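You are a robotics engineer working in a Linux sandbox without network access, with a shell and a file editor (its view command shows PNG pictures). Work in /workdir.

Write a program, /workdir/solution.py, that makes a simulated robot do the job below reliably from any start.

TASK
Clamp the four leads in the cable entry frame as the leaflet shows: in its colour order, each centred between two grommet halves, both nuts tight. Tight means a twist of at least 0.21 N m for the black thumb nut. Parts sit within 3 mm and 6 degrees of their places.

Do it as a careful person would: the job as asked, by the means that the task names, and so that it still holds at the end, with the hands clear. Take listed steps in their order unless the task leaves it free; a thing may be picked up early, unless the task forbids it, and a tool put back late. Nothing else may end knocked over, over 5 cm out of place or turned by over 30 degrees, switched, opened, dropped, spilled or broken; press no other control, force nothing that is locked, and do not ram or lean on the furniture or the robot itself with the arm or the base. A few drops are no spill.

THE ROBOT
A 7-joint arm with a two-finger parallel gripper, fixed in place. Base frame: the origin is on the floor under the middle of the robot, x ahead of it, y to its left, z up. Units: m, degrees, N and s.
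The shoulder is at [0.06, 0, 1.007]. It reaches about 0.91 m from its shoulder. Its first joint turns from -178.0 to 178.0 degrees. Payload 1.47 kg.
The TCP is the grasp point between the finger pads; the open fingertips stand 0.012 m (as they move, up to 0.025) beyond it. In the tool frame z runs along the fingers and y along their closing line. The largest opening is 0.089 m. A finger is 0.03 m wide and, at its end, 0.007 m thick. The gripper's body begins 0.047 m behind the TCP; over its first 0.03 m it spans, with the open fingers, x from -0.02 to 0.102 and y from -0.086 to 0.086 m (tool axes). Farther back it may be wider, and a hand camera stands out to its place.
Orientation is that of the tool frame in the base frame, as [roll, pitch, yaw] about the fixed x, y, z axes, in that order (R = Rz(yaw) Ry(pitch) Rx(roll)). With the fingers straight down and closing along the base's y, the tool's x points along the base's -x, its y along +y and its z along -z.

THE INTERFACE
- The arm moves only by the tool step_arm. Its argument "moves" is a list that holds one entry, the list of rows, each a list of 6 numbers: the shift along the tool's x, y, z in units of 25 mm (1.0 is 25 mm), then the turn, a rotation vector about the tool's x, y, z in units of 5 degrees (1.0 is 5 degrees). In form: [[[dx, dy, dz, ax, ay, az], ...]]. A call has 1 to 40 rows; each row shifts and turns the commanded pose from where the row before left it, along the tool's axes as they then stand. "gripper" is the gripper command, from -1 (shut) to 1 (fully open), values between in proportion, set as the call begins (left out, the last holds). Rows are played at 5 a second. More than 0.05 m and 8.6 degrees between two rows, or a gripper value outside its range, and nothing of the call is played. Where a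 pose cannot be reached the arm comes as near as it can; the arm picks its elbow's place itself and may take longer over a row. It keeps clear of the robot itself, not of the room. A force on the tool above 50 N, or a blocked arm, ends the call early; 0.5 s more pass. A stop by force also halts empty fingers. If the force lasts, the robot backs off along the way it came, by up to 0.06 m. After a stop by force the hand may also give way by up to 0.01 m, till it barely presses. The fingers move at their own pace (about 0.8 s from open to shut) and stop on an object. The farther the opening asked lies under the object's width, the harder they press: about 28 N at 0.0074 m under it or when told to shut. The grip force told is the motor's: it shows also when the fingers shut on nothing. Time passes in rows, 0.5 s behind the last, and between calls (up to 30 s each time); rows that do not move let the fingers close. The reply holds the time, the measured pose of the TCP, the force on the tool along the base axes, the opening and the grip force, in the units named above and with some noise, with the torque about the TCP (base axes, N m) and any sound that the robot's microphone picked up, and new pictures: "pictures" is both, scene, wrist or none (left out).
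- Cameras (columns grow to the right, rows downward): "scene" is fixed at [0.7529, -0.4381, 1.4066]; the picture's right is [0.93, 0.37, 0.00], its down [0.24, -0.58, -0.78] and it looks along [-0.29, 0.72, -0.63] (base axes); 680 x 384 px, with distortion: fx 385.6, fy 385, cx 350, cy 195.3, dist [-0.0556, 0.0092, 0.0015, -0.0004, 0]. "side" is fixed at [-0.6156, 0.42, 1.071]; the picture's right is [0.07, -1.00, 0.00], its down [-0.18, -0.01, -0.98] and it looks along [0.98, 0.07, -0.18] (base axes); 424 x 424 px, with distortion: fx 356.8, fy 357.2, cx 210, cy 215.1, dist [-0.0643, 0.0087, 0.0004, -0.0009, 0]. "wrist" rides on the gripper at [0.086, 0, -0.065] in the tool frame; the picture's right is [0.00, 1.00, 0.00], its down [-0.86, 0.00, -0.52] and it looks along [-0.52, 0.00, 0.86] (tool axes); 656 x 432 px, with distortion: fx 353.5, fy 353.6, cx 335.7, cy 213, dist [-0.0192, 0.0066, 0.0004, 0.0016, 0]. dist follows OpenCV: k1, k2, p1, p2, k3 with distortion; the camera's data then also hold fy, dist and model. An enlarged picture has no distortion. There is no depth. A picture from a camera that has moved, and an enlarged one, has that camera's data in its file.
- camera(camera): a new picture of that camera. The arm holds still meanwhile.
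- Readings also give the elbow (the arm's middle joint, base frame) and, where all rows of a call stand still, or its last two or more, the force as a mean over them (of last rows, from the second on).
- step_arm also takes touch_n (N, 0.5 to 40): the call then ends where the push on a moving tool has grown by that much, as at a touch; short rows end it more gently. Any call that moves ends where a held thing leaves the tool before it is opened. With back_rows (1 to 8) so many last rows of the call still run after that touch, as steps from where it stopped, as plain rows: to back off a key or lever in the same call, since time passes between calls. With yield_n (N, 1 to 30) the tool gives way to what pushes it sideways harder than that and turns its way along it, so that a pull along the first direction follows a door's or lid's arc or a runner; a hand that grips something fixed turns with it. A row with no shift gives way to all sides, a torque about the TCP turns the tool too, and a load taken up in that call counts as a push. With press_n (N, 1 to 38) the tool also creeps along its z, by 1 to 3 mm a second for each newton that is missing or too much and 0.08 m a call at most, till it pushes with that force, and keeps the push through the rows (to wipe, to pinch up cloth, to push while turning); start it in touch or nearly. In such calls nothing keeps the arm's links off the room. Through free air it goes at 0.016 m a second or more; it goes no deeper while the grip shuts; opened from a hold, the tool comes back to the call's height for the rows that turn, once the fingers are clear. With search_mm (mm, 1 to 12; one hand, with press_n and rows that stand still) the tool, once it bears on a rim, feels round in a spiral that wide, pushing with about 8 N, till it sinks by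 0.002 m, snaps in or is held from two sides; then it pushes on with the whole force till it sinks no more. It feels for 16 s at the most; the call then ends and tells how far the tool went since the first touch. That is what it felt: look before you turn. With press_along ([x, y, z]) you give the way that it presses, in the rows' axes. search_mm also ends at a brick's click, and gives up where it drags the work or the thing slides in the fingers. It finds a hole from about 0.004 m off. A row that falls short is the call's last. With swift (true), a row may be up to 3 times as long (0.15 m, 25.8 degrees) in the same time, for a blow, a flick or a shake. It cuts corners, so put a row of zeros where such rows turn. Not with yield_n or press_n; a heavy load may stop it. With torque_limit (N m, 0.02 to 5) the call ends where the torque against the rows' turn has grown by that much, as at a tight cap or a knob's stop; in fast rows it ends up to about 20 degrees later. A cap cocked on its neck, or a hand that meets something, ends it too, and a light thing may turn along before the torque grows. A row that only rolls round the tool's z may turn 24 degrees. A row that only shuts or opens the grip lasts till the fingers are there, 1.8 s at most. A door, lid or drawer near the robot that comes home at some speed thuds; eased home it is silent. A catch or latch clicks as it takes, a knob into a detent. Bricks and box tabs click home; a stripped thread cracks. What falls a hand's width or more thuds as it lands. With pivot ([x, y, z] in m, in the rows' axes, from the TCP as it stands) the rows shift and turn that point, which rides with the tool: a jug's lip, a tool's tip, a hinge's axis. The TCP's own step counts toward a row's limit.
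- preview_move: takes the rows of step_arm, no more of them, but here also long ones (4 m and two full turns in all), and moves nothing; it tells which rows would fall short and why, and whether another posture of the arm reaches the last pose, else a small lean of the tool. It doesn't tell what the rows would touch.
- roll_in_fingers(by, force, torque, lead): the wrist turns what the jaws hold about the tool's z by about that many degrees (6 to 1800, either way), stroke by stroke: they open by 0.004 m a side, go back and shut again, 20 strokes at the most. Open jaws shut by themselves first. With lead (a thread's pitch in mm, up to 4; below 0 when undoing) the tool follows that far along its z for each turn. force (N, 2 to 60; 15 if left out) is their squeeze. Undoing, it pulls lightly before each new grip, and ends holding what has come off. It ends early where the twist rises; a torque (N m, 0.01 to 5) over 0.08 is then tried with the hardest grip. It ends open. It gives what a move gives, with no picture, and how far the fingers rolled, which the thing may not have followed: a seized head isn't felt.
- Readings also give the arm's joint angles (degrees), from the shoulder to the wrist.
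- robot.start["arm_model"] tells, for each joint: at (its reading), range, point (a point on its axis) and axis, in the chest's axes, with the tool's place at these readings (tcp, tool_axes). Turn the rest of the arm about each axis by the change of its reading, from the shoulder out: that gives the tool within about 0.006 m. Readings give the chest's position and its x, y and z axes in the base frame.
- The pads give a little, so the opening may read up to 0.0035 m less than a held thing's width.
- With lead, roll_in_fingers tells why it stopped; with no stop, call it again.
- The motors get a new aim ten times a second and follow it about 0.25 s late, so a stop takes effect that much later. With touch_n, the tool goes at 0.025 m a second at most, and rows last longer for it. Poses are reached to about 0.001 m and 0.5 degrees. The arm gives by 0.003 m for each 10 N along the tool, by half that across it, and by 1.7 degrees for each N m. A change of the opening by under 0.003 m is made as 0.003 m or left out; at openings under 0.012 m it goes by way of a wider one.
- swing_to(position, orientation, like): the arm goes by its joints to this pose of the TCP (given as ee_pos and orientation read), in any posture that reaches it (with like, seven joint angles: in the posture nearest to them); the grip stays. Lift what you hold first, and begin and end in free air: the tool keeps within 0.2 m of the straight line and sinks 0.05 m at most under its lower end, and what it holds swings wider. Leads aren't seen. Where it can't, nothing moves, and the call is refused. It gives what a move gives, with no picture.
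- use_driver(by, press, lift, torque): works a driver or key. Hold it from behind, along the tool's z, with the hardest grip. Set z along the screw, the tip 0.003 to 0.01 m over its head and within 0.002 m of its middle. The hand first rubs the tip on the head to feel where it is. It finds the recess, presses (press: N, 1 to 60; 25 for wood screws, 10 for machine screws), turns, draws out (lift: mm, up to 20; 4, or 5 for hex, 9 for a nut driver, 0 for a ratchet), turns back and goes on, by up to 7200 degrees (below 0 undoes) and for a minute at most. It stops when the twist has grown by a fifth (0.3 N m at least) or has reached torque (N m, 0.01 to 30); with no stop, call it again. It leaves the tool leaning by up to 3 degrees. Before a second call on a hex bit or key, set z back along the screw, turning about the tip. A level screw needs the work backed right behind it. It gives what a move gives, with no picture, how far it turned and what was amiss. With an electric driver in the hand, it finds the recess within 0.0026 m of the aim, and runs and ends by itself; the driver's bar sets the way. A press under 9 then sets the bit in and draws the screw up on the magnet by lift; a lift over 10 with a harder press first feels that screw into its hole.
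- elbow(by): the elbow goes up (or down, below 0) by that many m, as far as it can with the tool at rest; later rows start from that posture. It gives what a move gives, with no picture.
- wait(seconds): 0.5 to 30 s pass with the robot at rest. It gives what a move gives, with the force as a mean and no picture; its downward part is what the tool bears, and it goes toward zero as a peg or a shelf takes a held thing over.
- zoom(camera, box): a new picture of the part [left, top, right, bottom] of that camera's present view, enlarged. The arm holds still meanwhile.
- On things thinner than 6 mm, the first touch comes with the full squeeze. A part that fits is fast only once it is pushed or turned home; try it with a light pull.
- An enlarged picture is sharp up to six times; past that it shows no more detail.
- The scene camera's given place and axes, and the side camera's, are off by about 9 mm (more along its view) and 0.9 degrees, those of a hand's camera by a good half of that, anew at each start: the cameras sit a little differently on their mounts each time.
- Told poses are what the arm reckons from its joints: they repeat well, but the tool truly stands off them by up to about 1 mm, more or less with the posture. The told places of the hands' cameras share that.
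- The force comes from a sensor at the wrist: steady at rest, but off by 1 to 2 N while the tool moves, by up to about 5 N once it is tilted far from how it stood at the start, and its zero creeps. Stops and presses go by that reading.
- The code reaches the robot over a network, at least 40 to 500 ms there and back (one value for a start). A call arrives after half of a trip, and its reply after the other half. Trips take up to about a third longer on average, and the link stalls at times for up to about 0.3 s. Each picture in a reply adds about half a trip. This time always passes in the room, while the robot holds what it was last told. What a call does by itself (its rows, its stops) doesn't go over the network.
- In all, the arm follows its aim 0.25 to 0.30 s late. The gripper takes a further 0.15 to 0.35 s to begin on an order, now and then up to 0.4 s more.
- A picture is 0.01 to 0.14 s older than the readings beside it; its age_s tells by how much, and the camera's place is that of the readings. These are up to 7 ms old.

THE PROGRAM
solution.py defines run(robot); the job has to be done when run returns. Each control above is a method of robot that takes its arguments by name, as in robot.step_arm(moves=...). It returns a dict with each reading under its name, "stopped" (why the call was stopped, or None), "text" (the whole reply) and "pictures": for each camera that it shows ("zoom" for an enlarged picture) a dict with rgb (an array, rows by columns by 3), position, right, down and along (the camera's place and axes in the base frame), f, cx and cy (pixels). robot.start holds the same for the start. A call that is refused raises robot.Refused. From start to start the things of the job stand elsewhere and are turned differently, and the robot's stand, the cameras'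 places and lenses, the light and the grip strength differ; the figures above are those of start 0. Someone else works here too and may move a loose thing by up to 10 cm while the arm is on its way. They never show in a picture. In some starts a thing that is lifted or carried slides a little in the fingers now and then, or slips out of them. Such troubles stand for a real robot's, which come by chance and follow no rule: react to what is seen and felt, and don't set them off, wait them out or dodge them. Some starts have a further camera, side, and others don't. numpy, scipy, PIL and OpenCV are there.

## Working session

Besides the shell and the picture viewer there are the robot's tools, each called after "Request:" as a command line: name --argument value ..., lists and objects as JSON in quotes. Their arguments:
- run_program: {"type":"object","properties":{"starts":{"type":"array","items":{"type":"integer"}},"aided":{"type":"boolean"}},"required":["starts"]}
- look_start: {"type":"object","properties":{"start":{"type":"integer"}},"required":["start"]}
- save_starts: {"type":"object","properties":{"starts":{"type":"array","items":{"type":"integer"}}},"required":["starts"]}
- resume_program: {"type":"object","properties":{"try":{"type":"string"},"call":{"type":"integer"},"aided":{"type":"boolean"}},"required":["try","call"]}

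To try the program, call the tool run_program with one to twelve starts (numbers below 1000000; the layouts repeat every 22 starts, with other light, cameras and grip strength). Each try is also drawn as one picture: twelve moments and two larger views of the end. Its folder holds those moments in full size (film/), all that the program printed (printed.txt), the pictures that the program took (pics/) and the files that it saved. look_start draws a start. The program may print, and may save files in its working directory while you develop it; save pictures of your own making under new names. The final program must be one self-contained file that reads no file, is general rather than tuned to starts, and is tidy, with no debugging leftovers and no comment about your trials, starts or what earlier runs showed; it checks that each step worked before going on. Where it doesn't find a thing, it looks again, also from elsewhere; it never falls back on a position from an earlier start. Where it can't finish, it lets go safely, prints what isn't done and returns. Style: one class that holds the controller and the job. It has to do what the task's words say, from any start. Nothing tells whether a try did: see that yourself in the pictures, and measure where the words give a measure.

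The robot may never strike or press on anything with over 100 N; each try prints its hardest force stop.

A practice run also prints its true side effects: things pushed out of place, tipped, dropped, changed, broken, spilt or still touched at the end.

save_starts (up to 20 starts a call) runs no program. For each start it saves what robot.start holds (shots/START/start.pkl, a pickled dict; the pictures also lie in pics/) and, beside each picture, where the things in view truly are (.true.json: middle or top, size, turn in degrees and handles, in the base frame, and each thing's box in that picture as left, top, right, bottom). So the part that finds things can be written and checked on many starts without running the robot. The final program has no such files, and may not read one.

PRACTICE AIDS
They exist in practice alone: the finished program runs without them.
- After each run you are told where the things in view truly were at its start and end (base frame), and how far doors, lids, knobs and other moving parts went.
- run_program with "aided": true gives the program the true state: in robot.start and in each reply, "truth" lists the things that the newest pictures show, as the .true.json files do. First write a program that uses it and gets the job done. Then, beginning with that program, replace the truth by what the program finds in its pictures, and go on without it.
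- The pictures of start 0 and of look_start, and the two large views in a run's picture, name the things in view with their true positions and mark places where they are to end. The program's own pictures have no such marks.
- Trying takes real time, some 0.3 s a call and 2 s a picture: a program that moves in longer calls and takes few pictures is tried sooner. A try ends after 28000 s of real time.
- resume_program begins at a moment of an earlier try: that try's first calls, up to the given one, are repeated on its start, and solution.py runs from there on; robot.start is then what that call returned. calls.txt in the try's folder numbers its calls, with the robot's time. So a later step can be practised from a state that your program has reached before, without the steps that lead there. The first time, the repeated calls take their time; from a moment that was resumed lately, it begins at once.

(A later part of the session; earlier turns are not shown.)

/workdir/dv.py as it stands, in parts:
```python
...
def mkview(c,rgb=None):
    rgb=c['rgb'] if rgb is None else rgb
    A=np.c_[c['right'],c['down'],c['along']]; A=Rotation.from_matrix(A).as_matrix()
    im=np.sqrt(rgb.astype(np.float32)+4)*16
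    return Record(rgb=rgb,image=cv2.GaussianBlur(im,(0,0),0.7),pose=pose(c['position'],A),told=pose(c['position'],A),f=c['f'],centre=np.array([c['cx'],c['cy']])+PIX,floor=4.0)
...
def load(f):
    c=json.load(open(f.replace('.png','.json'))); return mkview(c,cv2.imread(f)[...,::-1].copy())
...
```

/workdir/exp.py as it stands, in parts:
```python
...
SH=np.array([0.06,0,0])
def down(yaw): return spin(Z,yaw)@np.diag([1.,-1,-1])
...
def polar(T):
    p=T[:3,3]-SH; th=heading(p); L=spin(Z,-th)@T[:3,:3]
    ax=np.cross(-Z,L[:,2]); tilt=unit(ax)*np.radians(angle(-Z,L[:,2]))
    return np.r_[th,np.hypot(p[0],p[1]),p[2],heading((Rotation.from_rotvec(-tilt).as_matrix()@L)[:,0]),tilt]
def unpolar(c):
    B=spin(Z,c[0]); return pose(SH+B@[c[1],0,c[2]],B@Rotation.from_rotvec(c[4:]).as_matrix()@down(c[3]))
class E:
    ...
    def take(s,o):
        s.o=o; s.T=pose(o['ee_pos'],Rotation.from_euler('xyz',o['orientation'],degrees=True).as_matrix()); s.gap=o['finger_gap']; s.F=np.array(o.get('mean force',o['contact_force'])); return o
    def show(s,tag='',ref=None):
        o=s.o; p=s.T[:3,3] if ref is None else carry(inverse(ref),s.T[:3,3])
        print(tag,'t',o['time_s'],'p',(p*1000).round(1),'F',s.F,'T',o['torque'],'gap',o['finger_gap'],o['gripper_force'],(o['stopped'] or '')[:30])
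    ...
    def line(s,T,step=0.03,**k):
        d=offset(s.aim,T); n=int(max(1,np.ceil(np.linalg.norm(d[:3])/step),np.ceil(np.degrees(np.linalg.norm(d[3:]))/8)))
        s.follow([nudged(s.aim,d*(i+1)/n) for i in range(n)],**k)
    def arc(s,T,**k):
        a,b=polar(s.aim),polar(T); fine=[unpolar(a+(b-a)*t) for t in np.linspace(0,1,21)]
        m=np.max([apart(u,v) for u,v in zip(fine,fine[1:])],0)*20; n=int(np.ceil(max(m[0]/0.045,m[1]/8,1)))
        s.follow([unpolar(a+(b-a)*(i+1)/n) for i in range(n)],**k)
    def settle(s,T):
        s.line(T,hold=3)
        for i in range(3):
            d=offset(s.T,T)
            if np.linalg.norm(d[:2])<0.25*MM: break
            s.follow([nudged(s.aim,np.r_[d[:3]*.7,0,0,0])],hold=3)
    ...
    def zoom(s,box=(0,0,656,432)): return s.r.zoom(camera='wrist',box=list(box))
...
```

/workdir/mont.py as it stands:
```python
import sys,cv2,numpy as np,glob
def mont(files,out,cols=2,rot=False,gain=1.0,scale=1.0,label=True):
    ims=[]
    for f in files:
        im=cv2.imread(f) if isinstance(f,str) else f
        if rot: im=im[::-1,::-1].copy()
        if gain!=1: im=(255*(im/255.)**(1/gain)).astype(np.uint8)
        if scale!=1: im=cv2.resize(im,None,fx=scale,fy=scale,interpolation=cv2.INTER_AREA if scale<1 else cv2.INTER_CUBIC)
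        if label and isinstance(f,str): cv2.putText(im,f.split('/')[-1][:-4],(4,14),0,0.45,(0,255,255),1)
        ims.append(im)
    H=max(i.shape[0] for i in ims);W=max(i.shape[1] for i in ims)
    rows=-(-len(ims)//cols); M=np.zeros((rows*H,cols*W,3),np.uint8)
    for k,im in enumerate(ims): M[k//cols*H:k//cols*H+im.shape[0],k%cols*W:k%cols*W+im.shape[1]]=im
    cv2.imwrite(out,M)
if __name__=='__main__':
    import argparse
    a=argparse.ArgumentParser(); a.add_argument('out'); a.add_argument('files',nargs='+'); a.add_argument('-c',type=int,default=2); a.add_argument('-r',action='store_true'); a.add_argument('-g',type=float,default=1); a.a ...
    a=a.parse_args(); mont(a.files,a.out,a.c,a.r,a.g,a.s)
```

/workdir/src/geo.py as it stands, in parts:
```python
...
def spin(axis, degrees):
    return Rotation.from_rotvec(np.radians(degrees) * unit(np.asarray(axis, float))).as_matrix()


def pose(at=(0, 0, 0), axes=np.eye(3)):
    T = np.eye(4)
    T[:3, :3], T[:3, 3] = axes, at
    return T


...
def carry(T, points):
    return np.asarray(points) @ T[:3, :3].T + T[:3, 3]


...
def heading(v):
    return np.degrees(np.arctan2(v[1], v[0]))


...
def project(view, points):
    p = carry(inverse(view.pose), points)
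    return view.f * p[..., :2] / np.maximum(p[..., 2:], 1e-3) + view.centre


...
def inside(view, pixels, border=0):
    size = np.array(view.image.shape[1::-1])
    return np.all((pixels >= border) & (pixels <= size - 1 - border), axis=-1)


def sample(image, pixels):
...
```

```bash
cd /workdir; cat runs/012_start6/printed.txt | head -22; tail -3 runs/012_start6/calls.txt | cut -c1-100; f=(runs/012_start6/pics/*zoom.png); echo ${#f[@]}; python3 mont.py tmp/a.png ${f[0]} ${f[1]} ${f[@]:6} -c 3 -g 1.6 -s 0.7
```

```text
down t 15.6 p [235.5 322.  772.6] F [ 0.04  0.13 -0.15] T [-0.02, 0.02, 0.02] gap 0.0461 0.1 
grip t 17.7 p [235.7 322.4 772.9] F [-0.32 -0.34  1.63] T [-0.04, -0.06, 0.0] gap 0.0328 26.0 
lift t 19.4 p [235.3 322.  811.9] F [-0.15 -0.11 -0.56] T [0.02, 0.01, 0.02] gap 0.0328 25.7 
above 0 0 t 29.9 p [-71.5  -0.4  90.9] F [ 0.15  0.05 -0.47] T [-0.01, 0.02, 0.02] gap 0.0328 26.1 
  in t 31.6 p [-71.9   0.4  87. ] F [-0.5  0.8 -0.3] T [-0.01, -0.02, 0.0] gap 0.0336 25.5 stopped in row 4: the force on
  hold t 32.9 p [-72.    0.1  87. ] F [-0.34  0.44 -0.4 ] T [-0.03, -0.04, 0.01] gap 0.0339 26.1 
above 1 0 t 41.2 p [-70.7  -0.1  91. ] F [ 0.03  0.07 -0.61] T [-0.03, -0.01, 0.03] gap 0.0339 26.1 
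  in t 42.9 p [-70.8   0.2  87. ] F [-0.4  0.  -0.2] T [-0.04, 0.02, 0.01] gap 0.0339 25.7 stopped in row 4: the force on
  hold t 44.2 p [-70.7   0.1  87.1] F [-0.34  0.12 -0.38] T [-0.03, 0.04, 0.01] gap 0.0339 25.9 
above 0 1.5 t 52.5 p [-72.7   1.7  91.1] F [ 0.2   0.33 -0.55] T [-0.07, 0.02, 0.02] gap 0.0339 26.1 
  in t 56.4 p [-71.8   1.4  52.4] F [1.4 0.7 0.6] T [0.04, 0.04, -0.01] gap 0.0339 25.5 stopped in row 14: the force o
  hold t 57.7 p [-71.8   1.4  52.4] F [0.83 0.69 0.13] T [-0.03, 0.01, -0.01] gap 0.0339 26.4 
above 2 0 t 63.1 p [-70.   -0.   90.9] F [ 0.19  0.38 -0.56] T [-0.07, 0.04, 0.02] gap 0.0339 26.2 
  in t 64.7 p [-69.9  -0.2  88.1] F [ 0.  -0.5 -0.3] T [-0.04, 0.03, 0.02] gap 0.0339 25.5 stopped in row 4: the force on
  hold t 66.0 p [-69.6  -0.2  88.4] F [ 0.05 -0.24 -0.5 ] T [-0.02, 0.02, 0.03] gap 0.0339 26.0 
above 0 0 t 74.2 p [-72.4  -0.6  91.5] F [ 0.04  0.31 -0.66] T [-0.04, 0.01, 0.03] gap 0.0339 26.8 
  in t 76.1 p [-71.9   0.3  86.6] F [0.1 0.3 0. ] T [-0.08, 0.03, 0.01] gap 0.0339 26.0 stopped in row 5: the force on
  hold t 77.4 p [-71.8   0.3  86.4] F [ 0.16  0.36 -0.6 ] T [-0.07, 0.01, 0.01] gap 0.0339 25.8 
down t 93.9 p [547.6 262.7 771.5] F [ 0.08  0.36 -0.36] T [-0.06, -0.01, 0.02] gap 0.0264 0.0 
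grip t 95.4 p [547.7 263.4 771.7] F [ 2.26  1.23 -0.95] T [-0.02, -0.02, 0.03] gap 0.0 20.7 
lift t 97.1 p [547.8 261.8 811.6] F [ 0.03  0.26 -0.39] T [-0.08, 0.02, 0.01] gap 0.0 21.3 
washer t 105.8 p [-100.8    0.4  107.8] F [-0.5 -0.4  1.9] T [-0.11, 0.03, 0.03] gap 0.0 20.5 stopped in row 5: the force on
93 137.6 s zoom
94 140.0 s step_arm
95 140.1 s zoom
14
```

View /workdir/tmp/a.png

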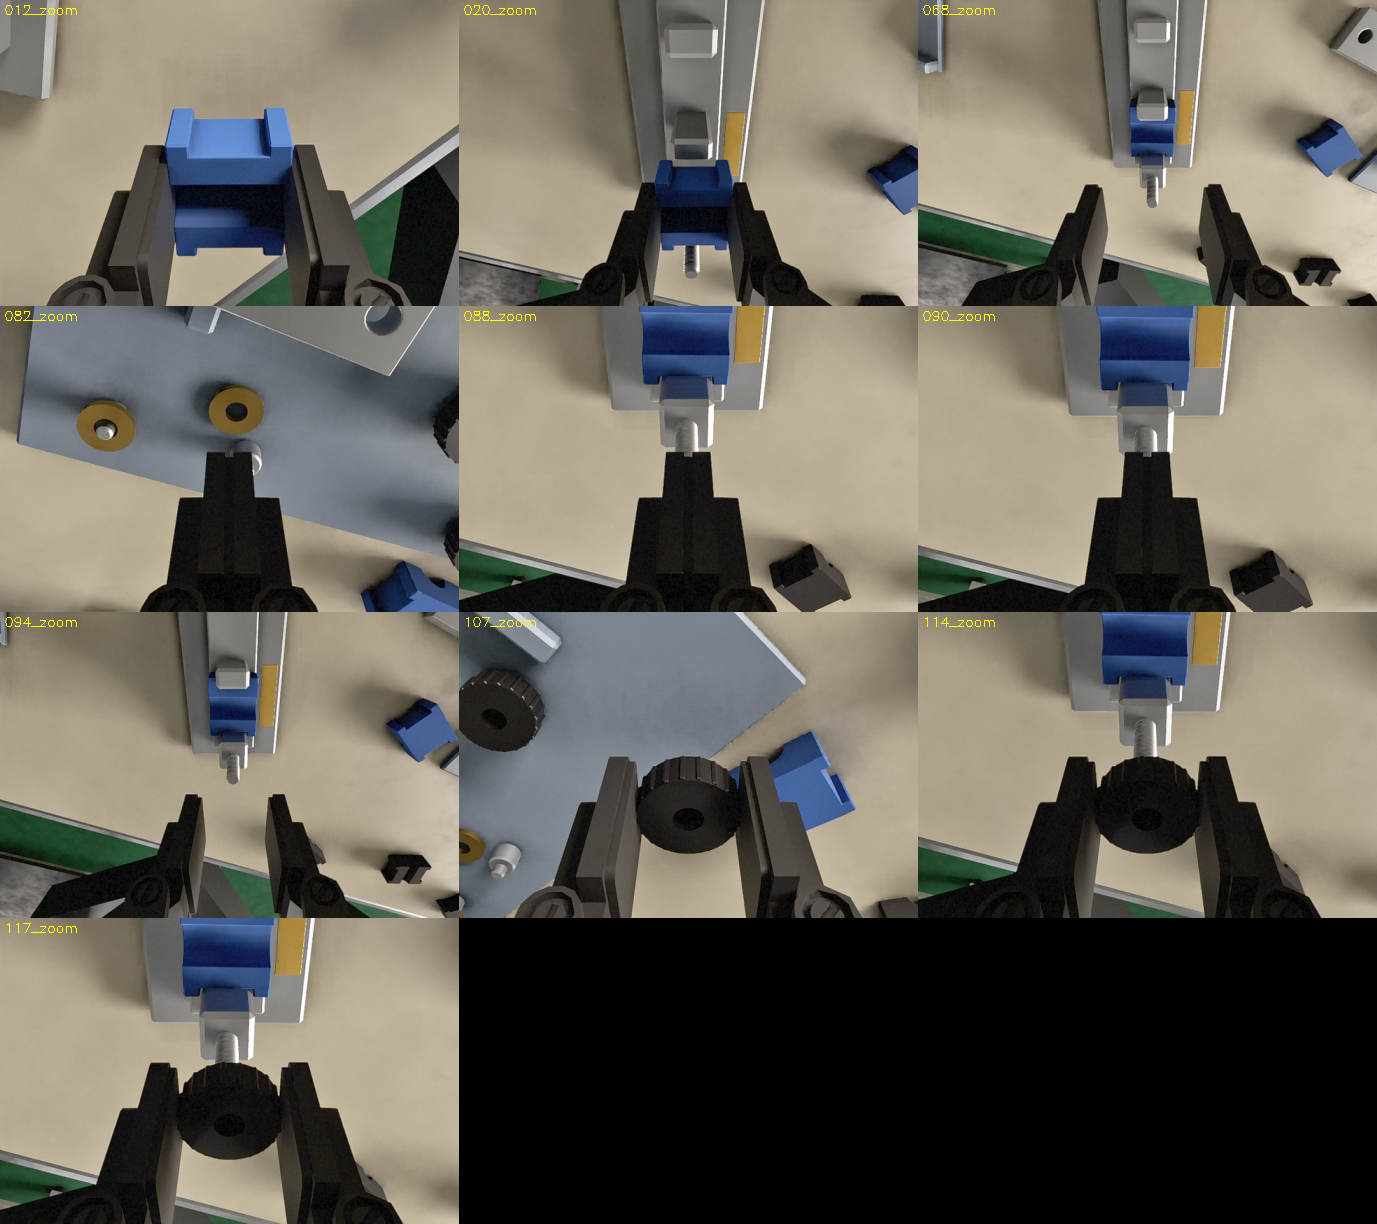

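```bash
cd /workdir; cat > solution.py <<'EOF'
import sys; sys.path.insert(0,'/workdir')
from exp import *
def run(robot):
    e=E(robot)
    F=pose([0.327,0.4923,0.74],spin(Z,68.5))
    e.aim=pose(e.T[:3,3],down(heading(e.T[:3,0])))
    T=pose(carry(F,np.array([-101,1.0,116])*MM),e.aim[:3,:3]); e.settle(T)
    e.line(pose([0,0,-.01])@T,step=0.001,touch_n=4); e.show('nut',F)
    def say(): print('   ',[l for l in e.o['text'].split('\n') if l.split(':')[0] not in ('time_s','ee_pos','orientation','contact_force','torque','finger_gap','gripper_force','joint angles','elbow','chest position','chest axes')])
    for i in range(6):
        e.take(robot.roll_in_fingers(by=1800 if i else 360,lead=1.25,torque=0.3,force=20)); e.show('roll',F); say(); e.zoom((170,130,500,400))
EOF
sed -n 88,96p runs/012_start6/calls.txt | cut -c1-80
```

```text
88 128.4 s step_arm
89 132.2 s step_arm
90 133.7 s step_arm
91 136.0 s step_arm
92 137.5 s step_arm
93 137.6 s zoom
94 140.0 s step_arm
95 140.1 s zoom
```

Request:
resume_program --try "012_start6" --call 92

```text
start 6: the program ran to its end; ended at 353 s after 17 calls; force stops 0; side effects: none; picture: runs/013_start6/film.png
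truly, at the start (base frame, m): cable entry frame middle [0.327, 0.493, 0.782], turned 68.0 degrees; orange sample lead middle [0.131, 0.605, 0.765], turned -45.0 degrees; blue grommet half middle [0.236, 0.324, 0.749], turned 174.0 degrees; blue grommet half middle [0.588, 0.11, 0.749], turned -57.0 degrees; yellow sample lead middle [0.166, 0.569, 0.763], turned -45.0 degrees; black grommet half middle [0.42, 0.144, 0.749], turned -24.0 degrees; black grommet half middle [0.484, 0.021, 0.749], turned -77.0 degrees; green sample lead middle [0.058, 0.779, 0.751], turned -40.0 degrees; blue grommet half middle [0.68, 0.029, 0.749], turned -176.0 degrees; blue grommet half middle [0.441, 0.338, 0.749], turned -67.0 degrees; white sample lead middle [0.095, 0.64, 0.763], turned -45.0 degrees; black grommet half middle [0.569, -0.055, 0.749], turned 100.0 degrees; black grommet half middle [0.307, 0.221, 0.749], turned -71.0 degrees; clamp bar middle [0.537, 0.358, 0.756], turned -46.0 degrees; brass washer middle [0.507, 0.281, 0.756], turned -137.0 degrees; brass washer middle [0.548, 0.263, 0.747], turned -141.0 degrees
truly, at the end (base frame, m): cable entry frame middle [0.326, 0.492, 0.782], turned 68.0 degrees; orange sample lead middle [0.131, 0.605, 0.765], turned -45.0 degrees; blue grommet half middle [0.299, 0.425, 0.769], turned -112.0 degrees; blue grommet half middle [0.588, 0.11, 0.749], turned -57.0 degrees; yellow sample lead middle [0.166, 0.569, 0.763], turned -45.0 degrees; black grommet half middle [0.42, 0.144, 0.749], turned -24.0 degrees; black grommet half middle [0.484, 0.021, 0.749], turned -77.0 degrees; green sample lead middle [0.058, 0.779, 0.751], turned -40.0 degrees; blue grommet half middle [0.68, 0.029, 0.749], turned -176.0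 degrees; blue grommet half middle [0.441, 0.338, 0.749], turned -67.0 degrees; white sample lead middle [0.095, 0.64, 0.763], turned -45.0 degrees; black grommet half middle [0.569, -0.055, 0.749], turned 100.0 degrees; black grommet half middle [0.307, 0.221, 0.749], turned -71.0 degrees; clamp bar middle [0.537, 0.358, 0.756], turned -46.0 degrees; brass washer middle [0.507, 0.281, 0.756], turned -137.0 degrees; brass washer middle [0.551, 0.263, 0.747], turned -141.0 degrees
nut t 146.7 p [-101.3    1.3  106.1] F [-1.  -0.1  0.3] T [-0.04, 0.01, 0.03] gap 0.0301 26.0 stopped in row 11: the force o
roll t 176.5 p [-101.2    0.3  105.3] F [-0.7  -0.06 -0.31] T [-0.01, 0.0, 0.02] gap 0.0448 0.1 
    ['mean force: [-0.7, -0.06, -0.31]', 'fingers rolled: 360.0', 'strokes: 4']
roll t 244.0 p [-101.3    0.7  101.8] F [-0.13 -0.29 -0.3 ] T [0.03, -0.04, 0.04] gap 0.0448 0.1 
    ['mean force: [-0.13, -0.29, -0.3]', 'fingers rolled: 1060.0', 'strokes: 7']
roll t 314.6 p [-101.9    0.9   99.5] F [-0.26 -0.1  -0.13] T [0.05, -0.05, 0.02] gap 0.0456 0.1 the twist at the wrist rose to
    ['mean force: [-0.26, -0.1, -0.13]', 'fingers rolled: 745.0', 'strokes: 7', 'stopped: the twist at the wrist rose to the torque asked for']
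roll t 327.4 p [-102.     1.    99.5] F [-0.29  0.34 -0.37] T [-0.06, -0.06, 0.03] gap 0.0445 0.1 the twist at the wrist rose to
    ['mean force: [-0.29, 0.34, -0.37]', 'fingers rolled: 0.0', 'strokes: 2', 'stopped: the twist at the wrist rose to the torque asked for']
roll t 339.8 p [-102.     1.    99.5] F [-0.15  0.07 -0.34] T [-0.03, -0.01, 0.02] gap 0.0445 0.0 the twist at the wrist rose to
    ['mean force: [-0.15, 0.07, -0.34]', 'fingers rolled: 0.0', 'strokes: 2', 'stopped: the twist at the wrist rose to the torque asked for']
roll t 352.9 p [-102.     1.    99.5] F [-0.56  0.26 -0.31] T [-0.04, -0.09, 0.02] gap 0.0448 0.0 the twist at the wrist rose to
    ['mean force: [-0.56, 0.26, -0.31]', 'fingers rolled: 1.0', 'strokes: 2', 'stopped: the twist at the wrist rose to the torque asked for']
```

```bash
cd /workdir; cat runs/013_start6/printed.txt; f=(runs/013_start6/pics/*zoom.png); python3 mont.py tmp/a.png ${f[@]} -c 3 -g 1.6 -s 0.6
```

```text
nut t 146.7 p [-101.3    1.3  106.1] F [-1.  -0.1  0.3] T [-0.04, 0.01, 0.03] gap 0.0301 26.0 stopped in row 11: the force o
roll t 176.5 p [-101.2    0.3  105.3] F [-0.7  -0.06 -0.31] T [-0.01, 0.0, 0.02] gap 0.0448 0.1 
    ['mean force: [-0.7, -0.06, -0.31]', 'fingers rolled: 360.0', 'strokes: 4']
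roll t 244.0 p [-101.3    0.7  101.8] F [-0.13 -0.29 -0.3 ] T [0.03, -0.04, 0.04] gap 0.0448 0.1 
    ['mean force: [-0.13, -0.29, -0.3]', 'fingers rolled: 1060.0', 'strokes: 7']
roll t 314.6 p [-101.9    0.9   99.5] F [-0.26 -0.1  -0.13] T [0.05, -0.05, 0.02] gap 0.0456 0.1 the twist at the wrist rose to
    ['mean force: [-0.26, -0.1, -0.13]', 'fingers rolled: 745.0', 'strokes: 7', 'stopped: the twist at the wrist rose to the torque asked for']
roll t 327.4 p [-102.     1.    99.5] F [-0.29  0.34 -0.37] T [-0.06, -0.06, 0.03] gap 0.0445 0.1 the twist at the wrist rose to
    ['mean force: [-0.29, 0.34, -0.37]', 'fingers rolled: 0.0', 'strokes: 2', 'stopped: the twist at the wrist rose to the torque asked for']
roll t 339.8 p [-102.     1.    99.5] F [-0.15  0.07 -0.34] T [-0.03, -0.01, 0.02] gap 0.0445 0.0 the twist at the wrist rose to
    ['mean force: [-0.15, 0.07, -0.34]', 'fingers rolled: 0.0', 'strokes: 2', 'stopped: the twist at the wrist rose to the torque asked for']
roll t 352.9 p [-102.     1.    99.5] F [-0.56  0.26 -0.31] T [-0.04, -0.09, 0.02] gap 0.0448 0.0 the twist at the wrist rose to
    ['mean force: [-0.56, 0.26, -0.31]', 'fingers rolled: 1.0', 'strokes: 2', 'stopped: the twist at the wrist rose to the torque asked for']
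```

View /workdir/tmp/a.png

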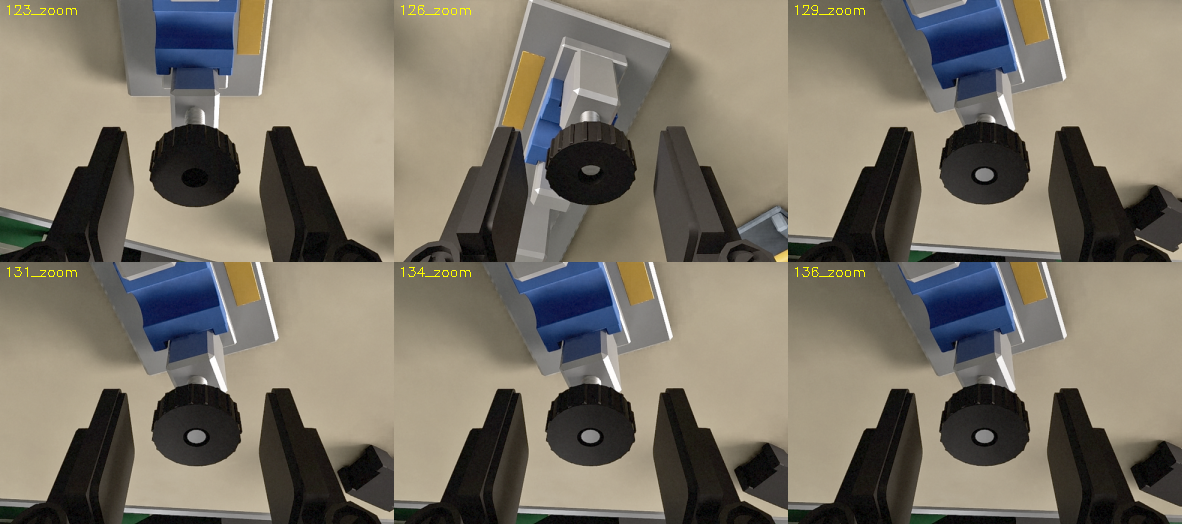

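```bash
cd /workdir; cat > solution.py <<'EOF'
import sys; sys.path.insert(0,'/workdir')
from exp import *
def run(robot):
    e=E(robot)
    c=robot.start['pictures']['scene']; v=mkview(c)
    xs,ys=np.mgrid[-0.9:0.9:0.02,-0.9:0.9:0.02]; P=np.stack([xs+0.06,ys,0*xs+0.74],-1)[np.hypot(xs,ys)<0.85]
    u=project(v,P); k=inside(v,u); col=sample(v.rgb,u[k]).astype(float)+1
    b=(col[:,0]>70)&(col[:,1]/col[:,0]>0.8)&(col[:,1]/col[:,0]<1.0)&(col[:,2]/col[:,0]<0.85)&(col[:,2]/col[:,0]>0.55)
    h=heading((P[k][b]-SH).mean(0))
    def at(th,r): return unpolar([th,r-0.041,1.07,0,0,-np.radians(31.1),0])
    T=at(heading(e.T[:3,3]-SH),0.5)
    e.take(robot.swing_to(position=T[:3,3].tolist(),orientation=Rotation.from_matrix(T[:3,:3]).as_euler('xyz',degrees=True).tolist(),like=[polar(T)[0],0,0,100,0,50,0])); e.aim=T
    qs=[]
    for th,r in [(a,0.38) for a in (-50,-17,17,50)]+[(a,0.66) for a in (55,33,11,-11,-33,-55)]:
        e.arc(at(h+th,r),hold=2); e.zoom(); qs.append(e.o['joint angles'])
    print(round(h),np.abs(qs).max(0))
EOF
```

```text
(no output)
```

Request:
run_program --starts '[0,1,2,3,4,5,7,8,9,10]'

```text
start 0: the program ran to its end; ended at 30 s after 21 calls; force stops 0; side effects: none; picture: runs/014_start0/film.png
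truly, at the start (base frame, m): 
truly, at the end (base frame, m): 
43 [ 66.2  62.7  33.1 152.8  41.8  63.1  33.8]

start 1: the program ran to its end; ended at 31 s after 21 calls; force stops 0; side effects: none; picture: runs/014_start1/film.png
truly, at the start (base frame, m): 
truly, at the end (base frame, m): 
43 [ 65.3  63.4  34.4 153.1  42.4  63.5  34. ]

start 2: the program ran to its end; ended at 29 s after 21 calls; force stops 0; side effects: none; picture: runs/014_start2/film.png
truly, at the start (base frame, m): 
truly, at the end (base frame, m): 
41 [ 50.7  61.5  68.3 153.2  39.2  60.5  31.2]

start 3: the program ran to its end; ended at 26 s after 21 calls; force stops 0; side effects: none; picture: runs/014_start3/film.png
truly, at the start (base frame, m): 
truly, at the end (base frame, m): 
-5 [ 50.8  59.3  53.1 153.1  34.2  57.9  27.5]

start 4: the program ran to its end; ended at 30 s after 21 calls; force stops 0; side effects: none; picture: runs/014_start4/film.png
truly, at the start (base frame, m): 
truly, at the end (base frame, m): 
44 [119.4  66.7  69.5 152.4  47.3  67.5  38. ]

start 5: the program ran to its end; ended at 30 s after 21 calls; force stops 0; side effects: none; picture: runs/014_start5/film.png
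truly, at the start (base frame, m): 
truly, at the end (base frame, m): 
51 [ 62.6  61.   45.4 153.   37.8  60.2  30.3]

start 7: the program ran to its end; ended at 27 s after 21 calls; force stops 0; side effects: none; picture: runs/014_start7/film.png
truly, at the start (base frame, m): 
truly, at the end (base frame, m): 
-5 [ 50.4  59.2  52.7 152.9  33.6  57.2  27. ]

start 8: the program ran to its end; ended at 28 s after 21 calls; force stops 0; side effects: none; picture: runs/014_start8/film.png
truly, at the start (base frame, m): 
truly, at the end (base frame, m): 
-1 [175.4 104.6  63.7 151.5 110.  126.9  62.1]

start 9: the program ran to its end; ended at 28 s after 21 calls; force stops 0; side effects: none; picture: runs/014_start9/film.png
truly, at the start (base frame, m): 
truly, at the end (base frame, m): 
40 [ 50.6  61.1  67.5 153.2  38.4  60.3  30.9]

start 10: the program ran to its end; ended at 26 s after 21 calls; force stops 0; side effects: none; picture: runs/014_start10/film.png
truly, at the start (base frame, m): 
truly, at the end (base frame, m): 
41 [ 49.4  61.8  65.9 152.9  39.9  61.5  32. ]
```

Request:
run_program --starts '[12,13,14,15,16,17,19,20,21,18,11,6]'

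```text
start 12: the program ran to its end; ended at 30 s after 21 calls; force stops 0; side effects: none; picture: runs/015_start12/film.png
truly, at the start (base frame, m): 
truly, at the end (base frame, m): 
51 [ 70.2  58.1  50.5 153.4  30.7  56.1  24.4]

start 13: the program ran to its end; ended at 32 s after 21 calls; force stops 0; side effects: none; picture: runs/015_start13/film.png
truly, at the start (base frame, m): 
truly, at the end (base frame, m): 
37 [ 49.2  60.5  69.9 153.3  37.4  59.9  30. ]

start 14: the program ran to its end; ended at 33 s after 21 calls; force stops 0; side effects: none; picture: runs/015_start14/film.png
truly, at the start (base frame, m): 
truly, at the end (base frame, m): 
-1 [175.5 105.   63.6 151.3 110.4 127.8  62.4]

start 15: the program ran to its end; ended at 32 s after 21 calls; force stops 0; side effects: none; picture: runs/015_start15/film.png
truly, at the start (base frame, m): 
truly, at the end (base frame, m): 
44 [ 66.1  63.2  34.3 152.7  42.4  63.4  33.8]

start 16: the program ran to its end; ended at 29 s after 21 calls; force stops 0; side effects: none; picture: runs/015_start16/film.png
truly, at the start (base frame, m): 
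truly, at the end (base frame, m): 
43 [ 65.   63.2  33.9 153.   42.2  63.2  34. ]

start 17: the program ran to its end; ended at 26 s after 21 calls; force stops 0; side effects: none; picture: runs/015_start17/film.png
truly, at the start (base frame, m): 
truly, at the end (base frame, m): 
-6 [ 51.   59.7  53.4 153.1  35.1  58.2  28.1]

start 19: the program ran to its end; ended at 29 s after 21 calls; force stops 0; side effects: none; picture: runs/015_start19/film.png
truly, at the start (base frame, m): 
truly, at the end (base frame, m): 
6 [ 48.9  56.1  41.  153.2  24.1  53.   19. ]

start 20: the program ran to its end; ended at 30 s after 21 calls; force stops 0; side effects: none; picture: runs/015_start20/film.png
truly, at the start (base frame, m): 
truly, at the end (base frame, m): 
48 [ 66.7  58.4  56.7 153.1  31.3  56.4  25.1]

start 21: the program ran to its end; ended at 35 s after 21 calls; force stops 0; side effects: none; picture: runs/015_start21/film.png
truly, at the start (base frame, m): 
truly, at the end (base frame, m): 
48 [ 65.5  58.8  55.6 153.4  32.7  57.   26.3]

start 18: the program ran to its end; ended at 26 s after 21 calls; force stops 0; side effects: none; picture: runs/015_start18/film.png
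truly, at the start (base frame, m): cable entry frame middle [0.53, -0.02, 0.782], turned -2.0 degrees; orange sample lead middle [0.546, 0.185, 0.761], turned 90.0 degrees; blue grommet half middle [0.309, -0.03, 0.749], turned 177.0 degrees; blue grommet half middle [0.391, -0.463, 0.749], turned -125.0 degrees; yellow sample lead middle [0.475, 0.096, 0.748], turned -80.0 degrees; black grommet half middle [0.39, -0.163, 0.749], turned 30.0 degrees; black grommet half middle [0.324, -0.469, 0.749], turned -115.0 degrees; green sample lead middle [0.492, 0.344, 0.75], turned -73.0 degrees; blue grommet half middle [0.341, -0.286, 0.749], turned -171.0 degrees; blue grommet half middle [0.415, -0.326, 0.749], turned -76.0 degrees; white sample lead middle [0.474, 0.262, 0.763], turned 96.0 degrees; black grommet half middle [0.516, -0.256, 0.749], turned 5.0 degrees; black grommet half middle [0.509, -0.172, 0.749], turned -105.0 degrees; clamp bar middle [0.616, -0.26, 0.749], turned -87.0 degrees; brass washer middle [0.507, -0.31, 0.756], turned 180.0 degrees; brass washer middle [0.552, -0.386, 0.747], turned -157.0 degrees
truly, at the end (base frame, m): cable entry frame middle [0.53, -0.02, 0.782], turned -2.0 degrees; orange sample lead middle [0.546, 0.185, 0.761], turned 90.0 degrees; blue grommet half middle [0.309, -0.03, 0.749], turned 177.0 degrees; blue grommet half middle [0.391, -0.463, 0.749], turned -125.0 degrees; yellow sample lead middle [0.475, 0.096, 0.748], turned -80.0 degrees; black grommet half middle [0.39, -0.163, 0.749], turned 30.0 degrees; black grommet half middle [0.324, -0.469, 0.749], turned -115.0 degrees; green sample lead middle [0.492, 0.344, 0.75], turned -73.0 degrees; blue grommet half middle [0.341, -0.286, 0.749], turned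 -171.0 degrees; blue grommet half middle [0.415, -0.326, 0.749], turned -76.0 degrees; white sample lead middle [0.474, 0.262, 0.763], turned 96.0 degrees; black grommet half middle [0.516, -0.256, 0.749], turned 5.0 degrees; black grommet half middle [0.509, -0.172, 0.749], turned -105.0 degrees; clamp bar middle [0.616, -0.26, 0.749], turned -87.0 degrees; brass washer middle [0.507, -0.31, 0.756], turned 180.0 degrees; brass washer middle [0.552, -0.386, 0.747], turned -157.0 degrees
-16 [ 52.8  63.4  64.  152.8  42.6  63.4  34.4]

start 11: the program ran to its end; ended at 32 s after 21 calls; force stops 0; side effects: none; picture: runs/015_start11/film.png
truly, at the start (base frame, m): cable entry frame middle [0.5, 0.084, 0.782], turned -40.0 degrees; orange sample lead middle [0.47, 0.285, 0.765], turned -90.0 degrees; blue grommet half middle [0.744, -0.289, 0.749], turned 72.0 degrees; blue grommet half middle [0.343, -0.367, 0.749], turned -80.0 degrees; yellow sample lead middle [0.47, 0.235, 0.763], turned -90.0 degrees; black grommet half middle [0.471, -0.077, 0.749], turned -163.0 degrees; black grommet half middle [0.457, -0.452, 0.749], turned -128.0 degrees; green sample lead middle [0.47, 0.385, 0.765], turned -90.0 degrees; blue grommet half middle [0.385, -0.187, 0.749], turned 65.0 degrees; blue grommet half middle [0.319, -0.262, 0.749], turned -70.0 degrees; white sample lead middle [0.47, 0.335, 0.763], turned -90.0 degrees; black grommet half middle [0.339, -0.081, 0.749], turned -38.0 degrees; black grommet half middle [0.298, -0.17, 0.749], turned -114.0 degrees; clamp bar middle [0.59, -0.219, 0.759], turned -111.0 degrees; brass washer middle [0.504, -0.223, 0.752], turned 174.0 degrees; brass washer middle [0.507, -0.265, 0.756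], turned 174.0 degrees
truly, at the end (base frame, m): cable entry frame middle [0.5, 0.084, 0.782], turned -40.0 degrees; orange sample lead middle [0.47, 0.285, 0.765], turned -90.0 degrees; blue grommet half middle [0.744, -0.289, 0.749], turned 72.0 degrees; blue grommet half middle [0.343, -0.367, 0.749], turned -80.0 degrees; yellow sample lead middle [0.47, 0.235, 0.763], turned -90.0 degrees; black grommet half middle [0.471, -0.077, 0.749], turned -163.0 degrees; black grommet half middle [0.457, -0.452, 0.749], turned -128.0 degrees; green sample lead middle [0.47, 0.385, 0.765], turned -90.0 degrees; blue grommet half middle [0.385, -0.187, 0.749], turned 65.0 degrees; blue grommet half middle [0.319, -0.262, 0.749], turned -70.0 degrees; white sample lead middle [0.47, 0.335, 0.763], turned -90.0 degrees; black grommet half middle [0.339, -0.081, 0.749], turned -38.0 degrees; black grommet half middle [0.298, -0.17, 0.749], turned -114.0 degrees; clamp bar middle [0.59, -0.219, 0.759], turned -111.0 degrees; brass washer middle [0.504, -0.223, 0.752], turned 174.0 degrees; brass washer middle [0.507, -0.265, 0.756], turned 174.0 degrees
-2 [ 50.   58.6  50.5 152.9  32.2  56.6  25.8]

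start 6: the program ran to its end; ended at 29 s after 21 calls; force stops 0; side effects: none; picture: runs/015_start6/film.png
truly, at the start (base frame, m): cable entry frame middle [0.327, 0.493, 0.782], turned 68.0 degrees; orange sample lead middle [0.131, 0.605, 0.765], turned -45.0 degrees; blue grommet half middle [0.236, 0.324, 0.749], turned 174.0 degrees; blue grommet half middle [0.588, 0.11, 0.749], turned -57.0 degrees; yellow sample lead middle [0.166, 0.569, 0.763], turned -45.0 degrees; black grommet half middle [0.42, 0.144, 0.749], turned -24.0 degrees; black grommet half middle [0.484, 0.021, 0.749], turned -77.0 degrees; green sample lead middle [0.058, 0.779, 0.751], turned -40.0 degrees; blue grommet half middle [0.68, 0.029, 0.749], turned -176.0 degrees; blue grommet half middle [0.441, 0.338, 0.749], turned -67.0 degrees; white sample lead middle [0.095, 0.64, 0.763], turned -45.0 degrees; black grommet half middle [0.569, -0.055, 0.749], turned 100.0 degrees; black grommet half middle [0.307, 0.221, 0.749], turned -71.0 degrees; clamp bar middle [0.537, 0.358, 0.756], turned -46.0 degrees; brass washer middle [0.507, 0.281, 0.756], turned -137.0 degrees; brass washer middle [0.548, 0.263, 0.747], turned -141.0 degrees
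truly, at the end (base frame, m): cable entry frame middle [0.327, 0.493, 0.782], turned 68.0 degrees; orange sample lead middle [0.131, 0.605, 0.765], turned -45.0 degrees; blue grommet half middle [0.236, 0.324, 0.749], turned 174.0 degrees; blue grommet half middle [0.588, 0.11, 0.749], turned -57.0 degrees; yellow sample lead middle [0.166, 0.569, 0.763], turned -45.0 degrees; black grommet half middle [0.42, 0.144, 0.749], turned -24.0 degrees; black grommet half middle [0.484, 0.021, 0.749], turned -77.0 degrees; green sample lead middle [0.058, 0.779, 0.751], turned -40.0 degrees; blue grommet half middle [0.68, 0.029, 0.749], turned -176.0 degrees; blue grommet half middle [0.441, 0.338, 0.749], turned -67.0 degrees; white sample lead middle [0.095, 0.64, 0.763], turned -45.0 degrees; black grommet half middle [0.569, -0.055, 0.749], turned 100.0 degrees; black grommet half middle [0.307, 0.221, 0.749], turned -71.0 degrees; clamp bar middle [0.537, 0.358, 0.756], turned -46.0 degrees; brass washer middle [0.507, 0.281, 0.756], turned -137.0 degrees; brass washer middle [0.548, 0.263, 0.747], turned -141.0 degrees
49 [ 61.9  60.5  43.9 153.2  37.2  59.6  29.7]
```

```bash
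cd /workdir; cat >> dv.py <<'EOF'
def survey(s):
    d=glob.glob(f'runs/01[45]_start{s}')[0]
    return [load(f) for f in sorted(glob.glob(d+'/pics/*zoom.png'))]
def mosaic(vs,h,x0=0.2,x1=0.95,y0=-0.6,y1=0.6,res=0.0013,z=0.75):
    a,b=np.meshgrid(np.arange(y1,y0,-res),np.arange(x1,x0,-res)); P=np.stack([b,a,0*a+z],-1)@spin(Z,h).T
    best=np.full(a.shape,1e9); out=np.zeros(a.shape+(3,),np.uint8)
    for v in vs:
        u=project(v,P); d=np.linalg.norm(u-[335,190],axis=-1); ok=inside(v,u)&~((u[...,1]>270)&(np.abs(u[...,0]-335)>110))&(d<best)
        out[ok]=sample(v.rgb,u)[ok]; best[ok]=d[ok]
    return out
HEAD={s:(0 if s in (3,7,8,11,14,17,18,19) else 45) for s in range(22)}
EOF
python3 -c "
from dv import *
from mont import mont
ims=[]
for s in range(22):
    im=mosaic(survey(s),HEAD[s],x0=0.2,x1=0.9,y0=-0.58,y1=0.58,res=0.0018)[...,::-1].copy(); cv2.putText(im,str(s),(5,25),0,0.8,(0,255,255),2); ims.append(im)
mont(ims[:12],'tmp/a.png',3,gain=1.4); mont(ims[12:],'tmp/b.png',3,gain=1.4)
"
```

```text
(no output)
```

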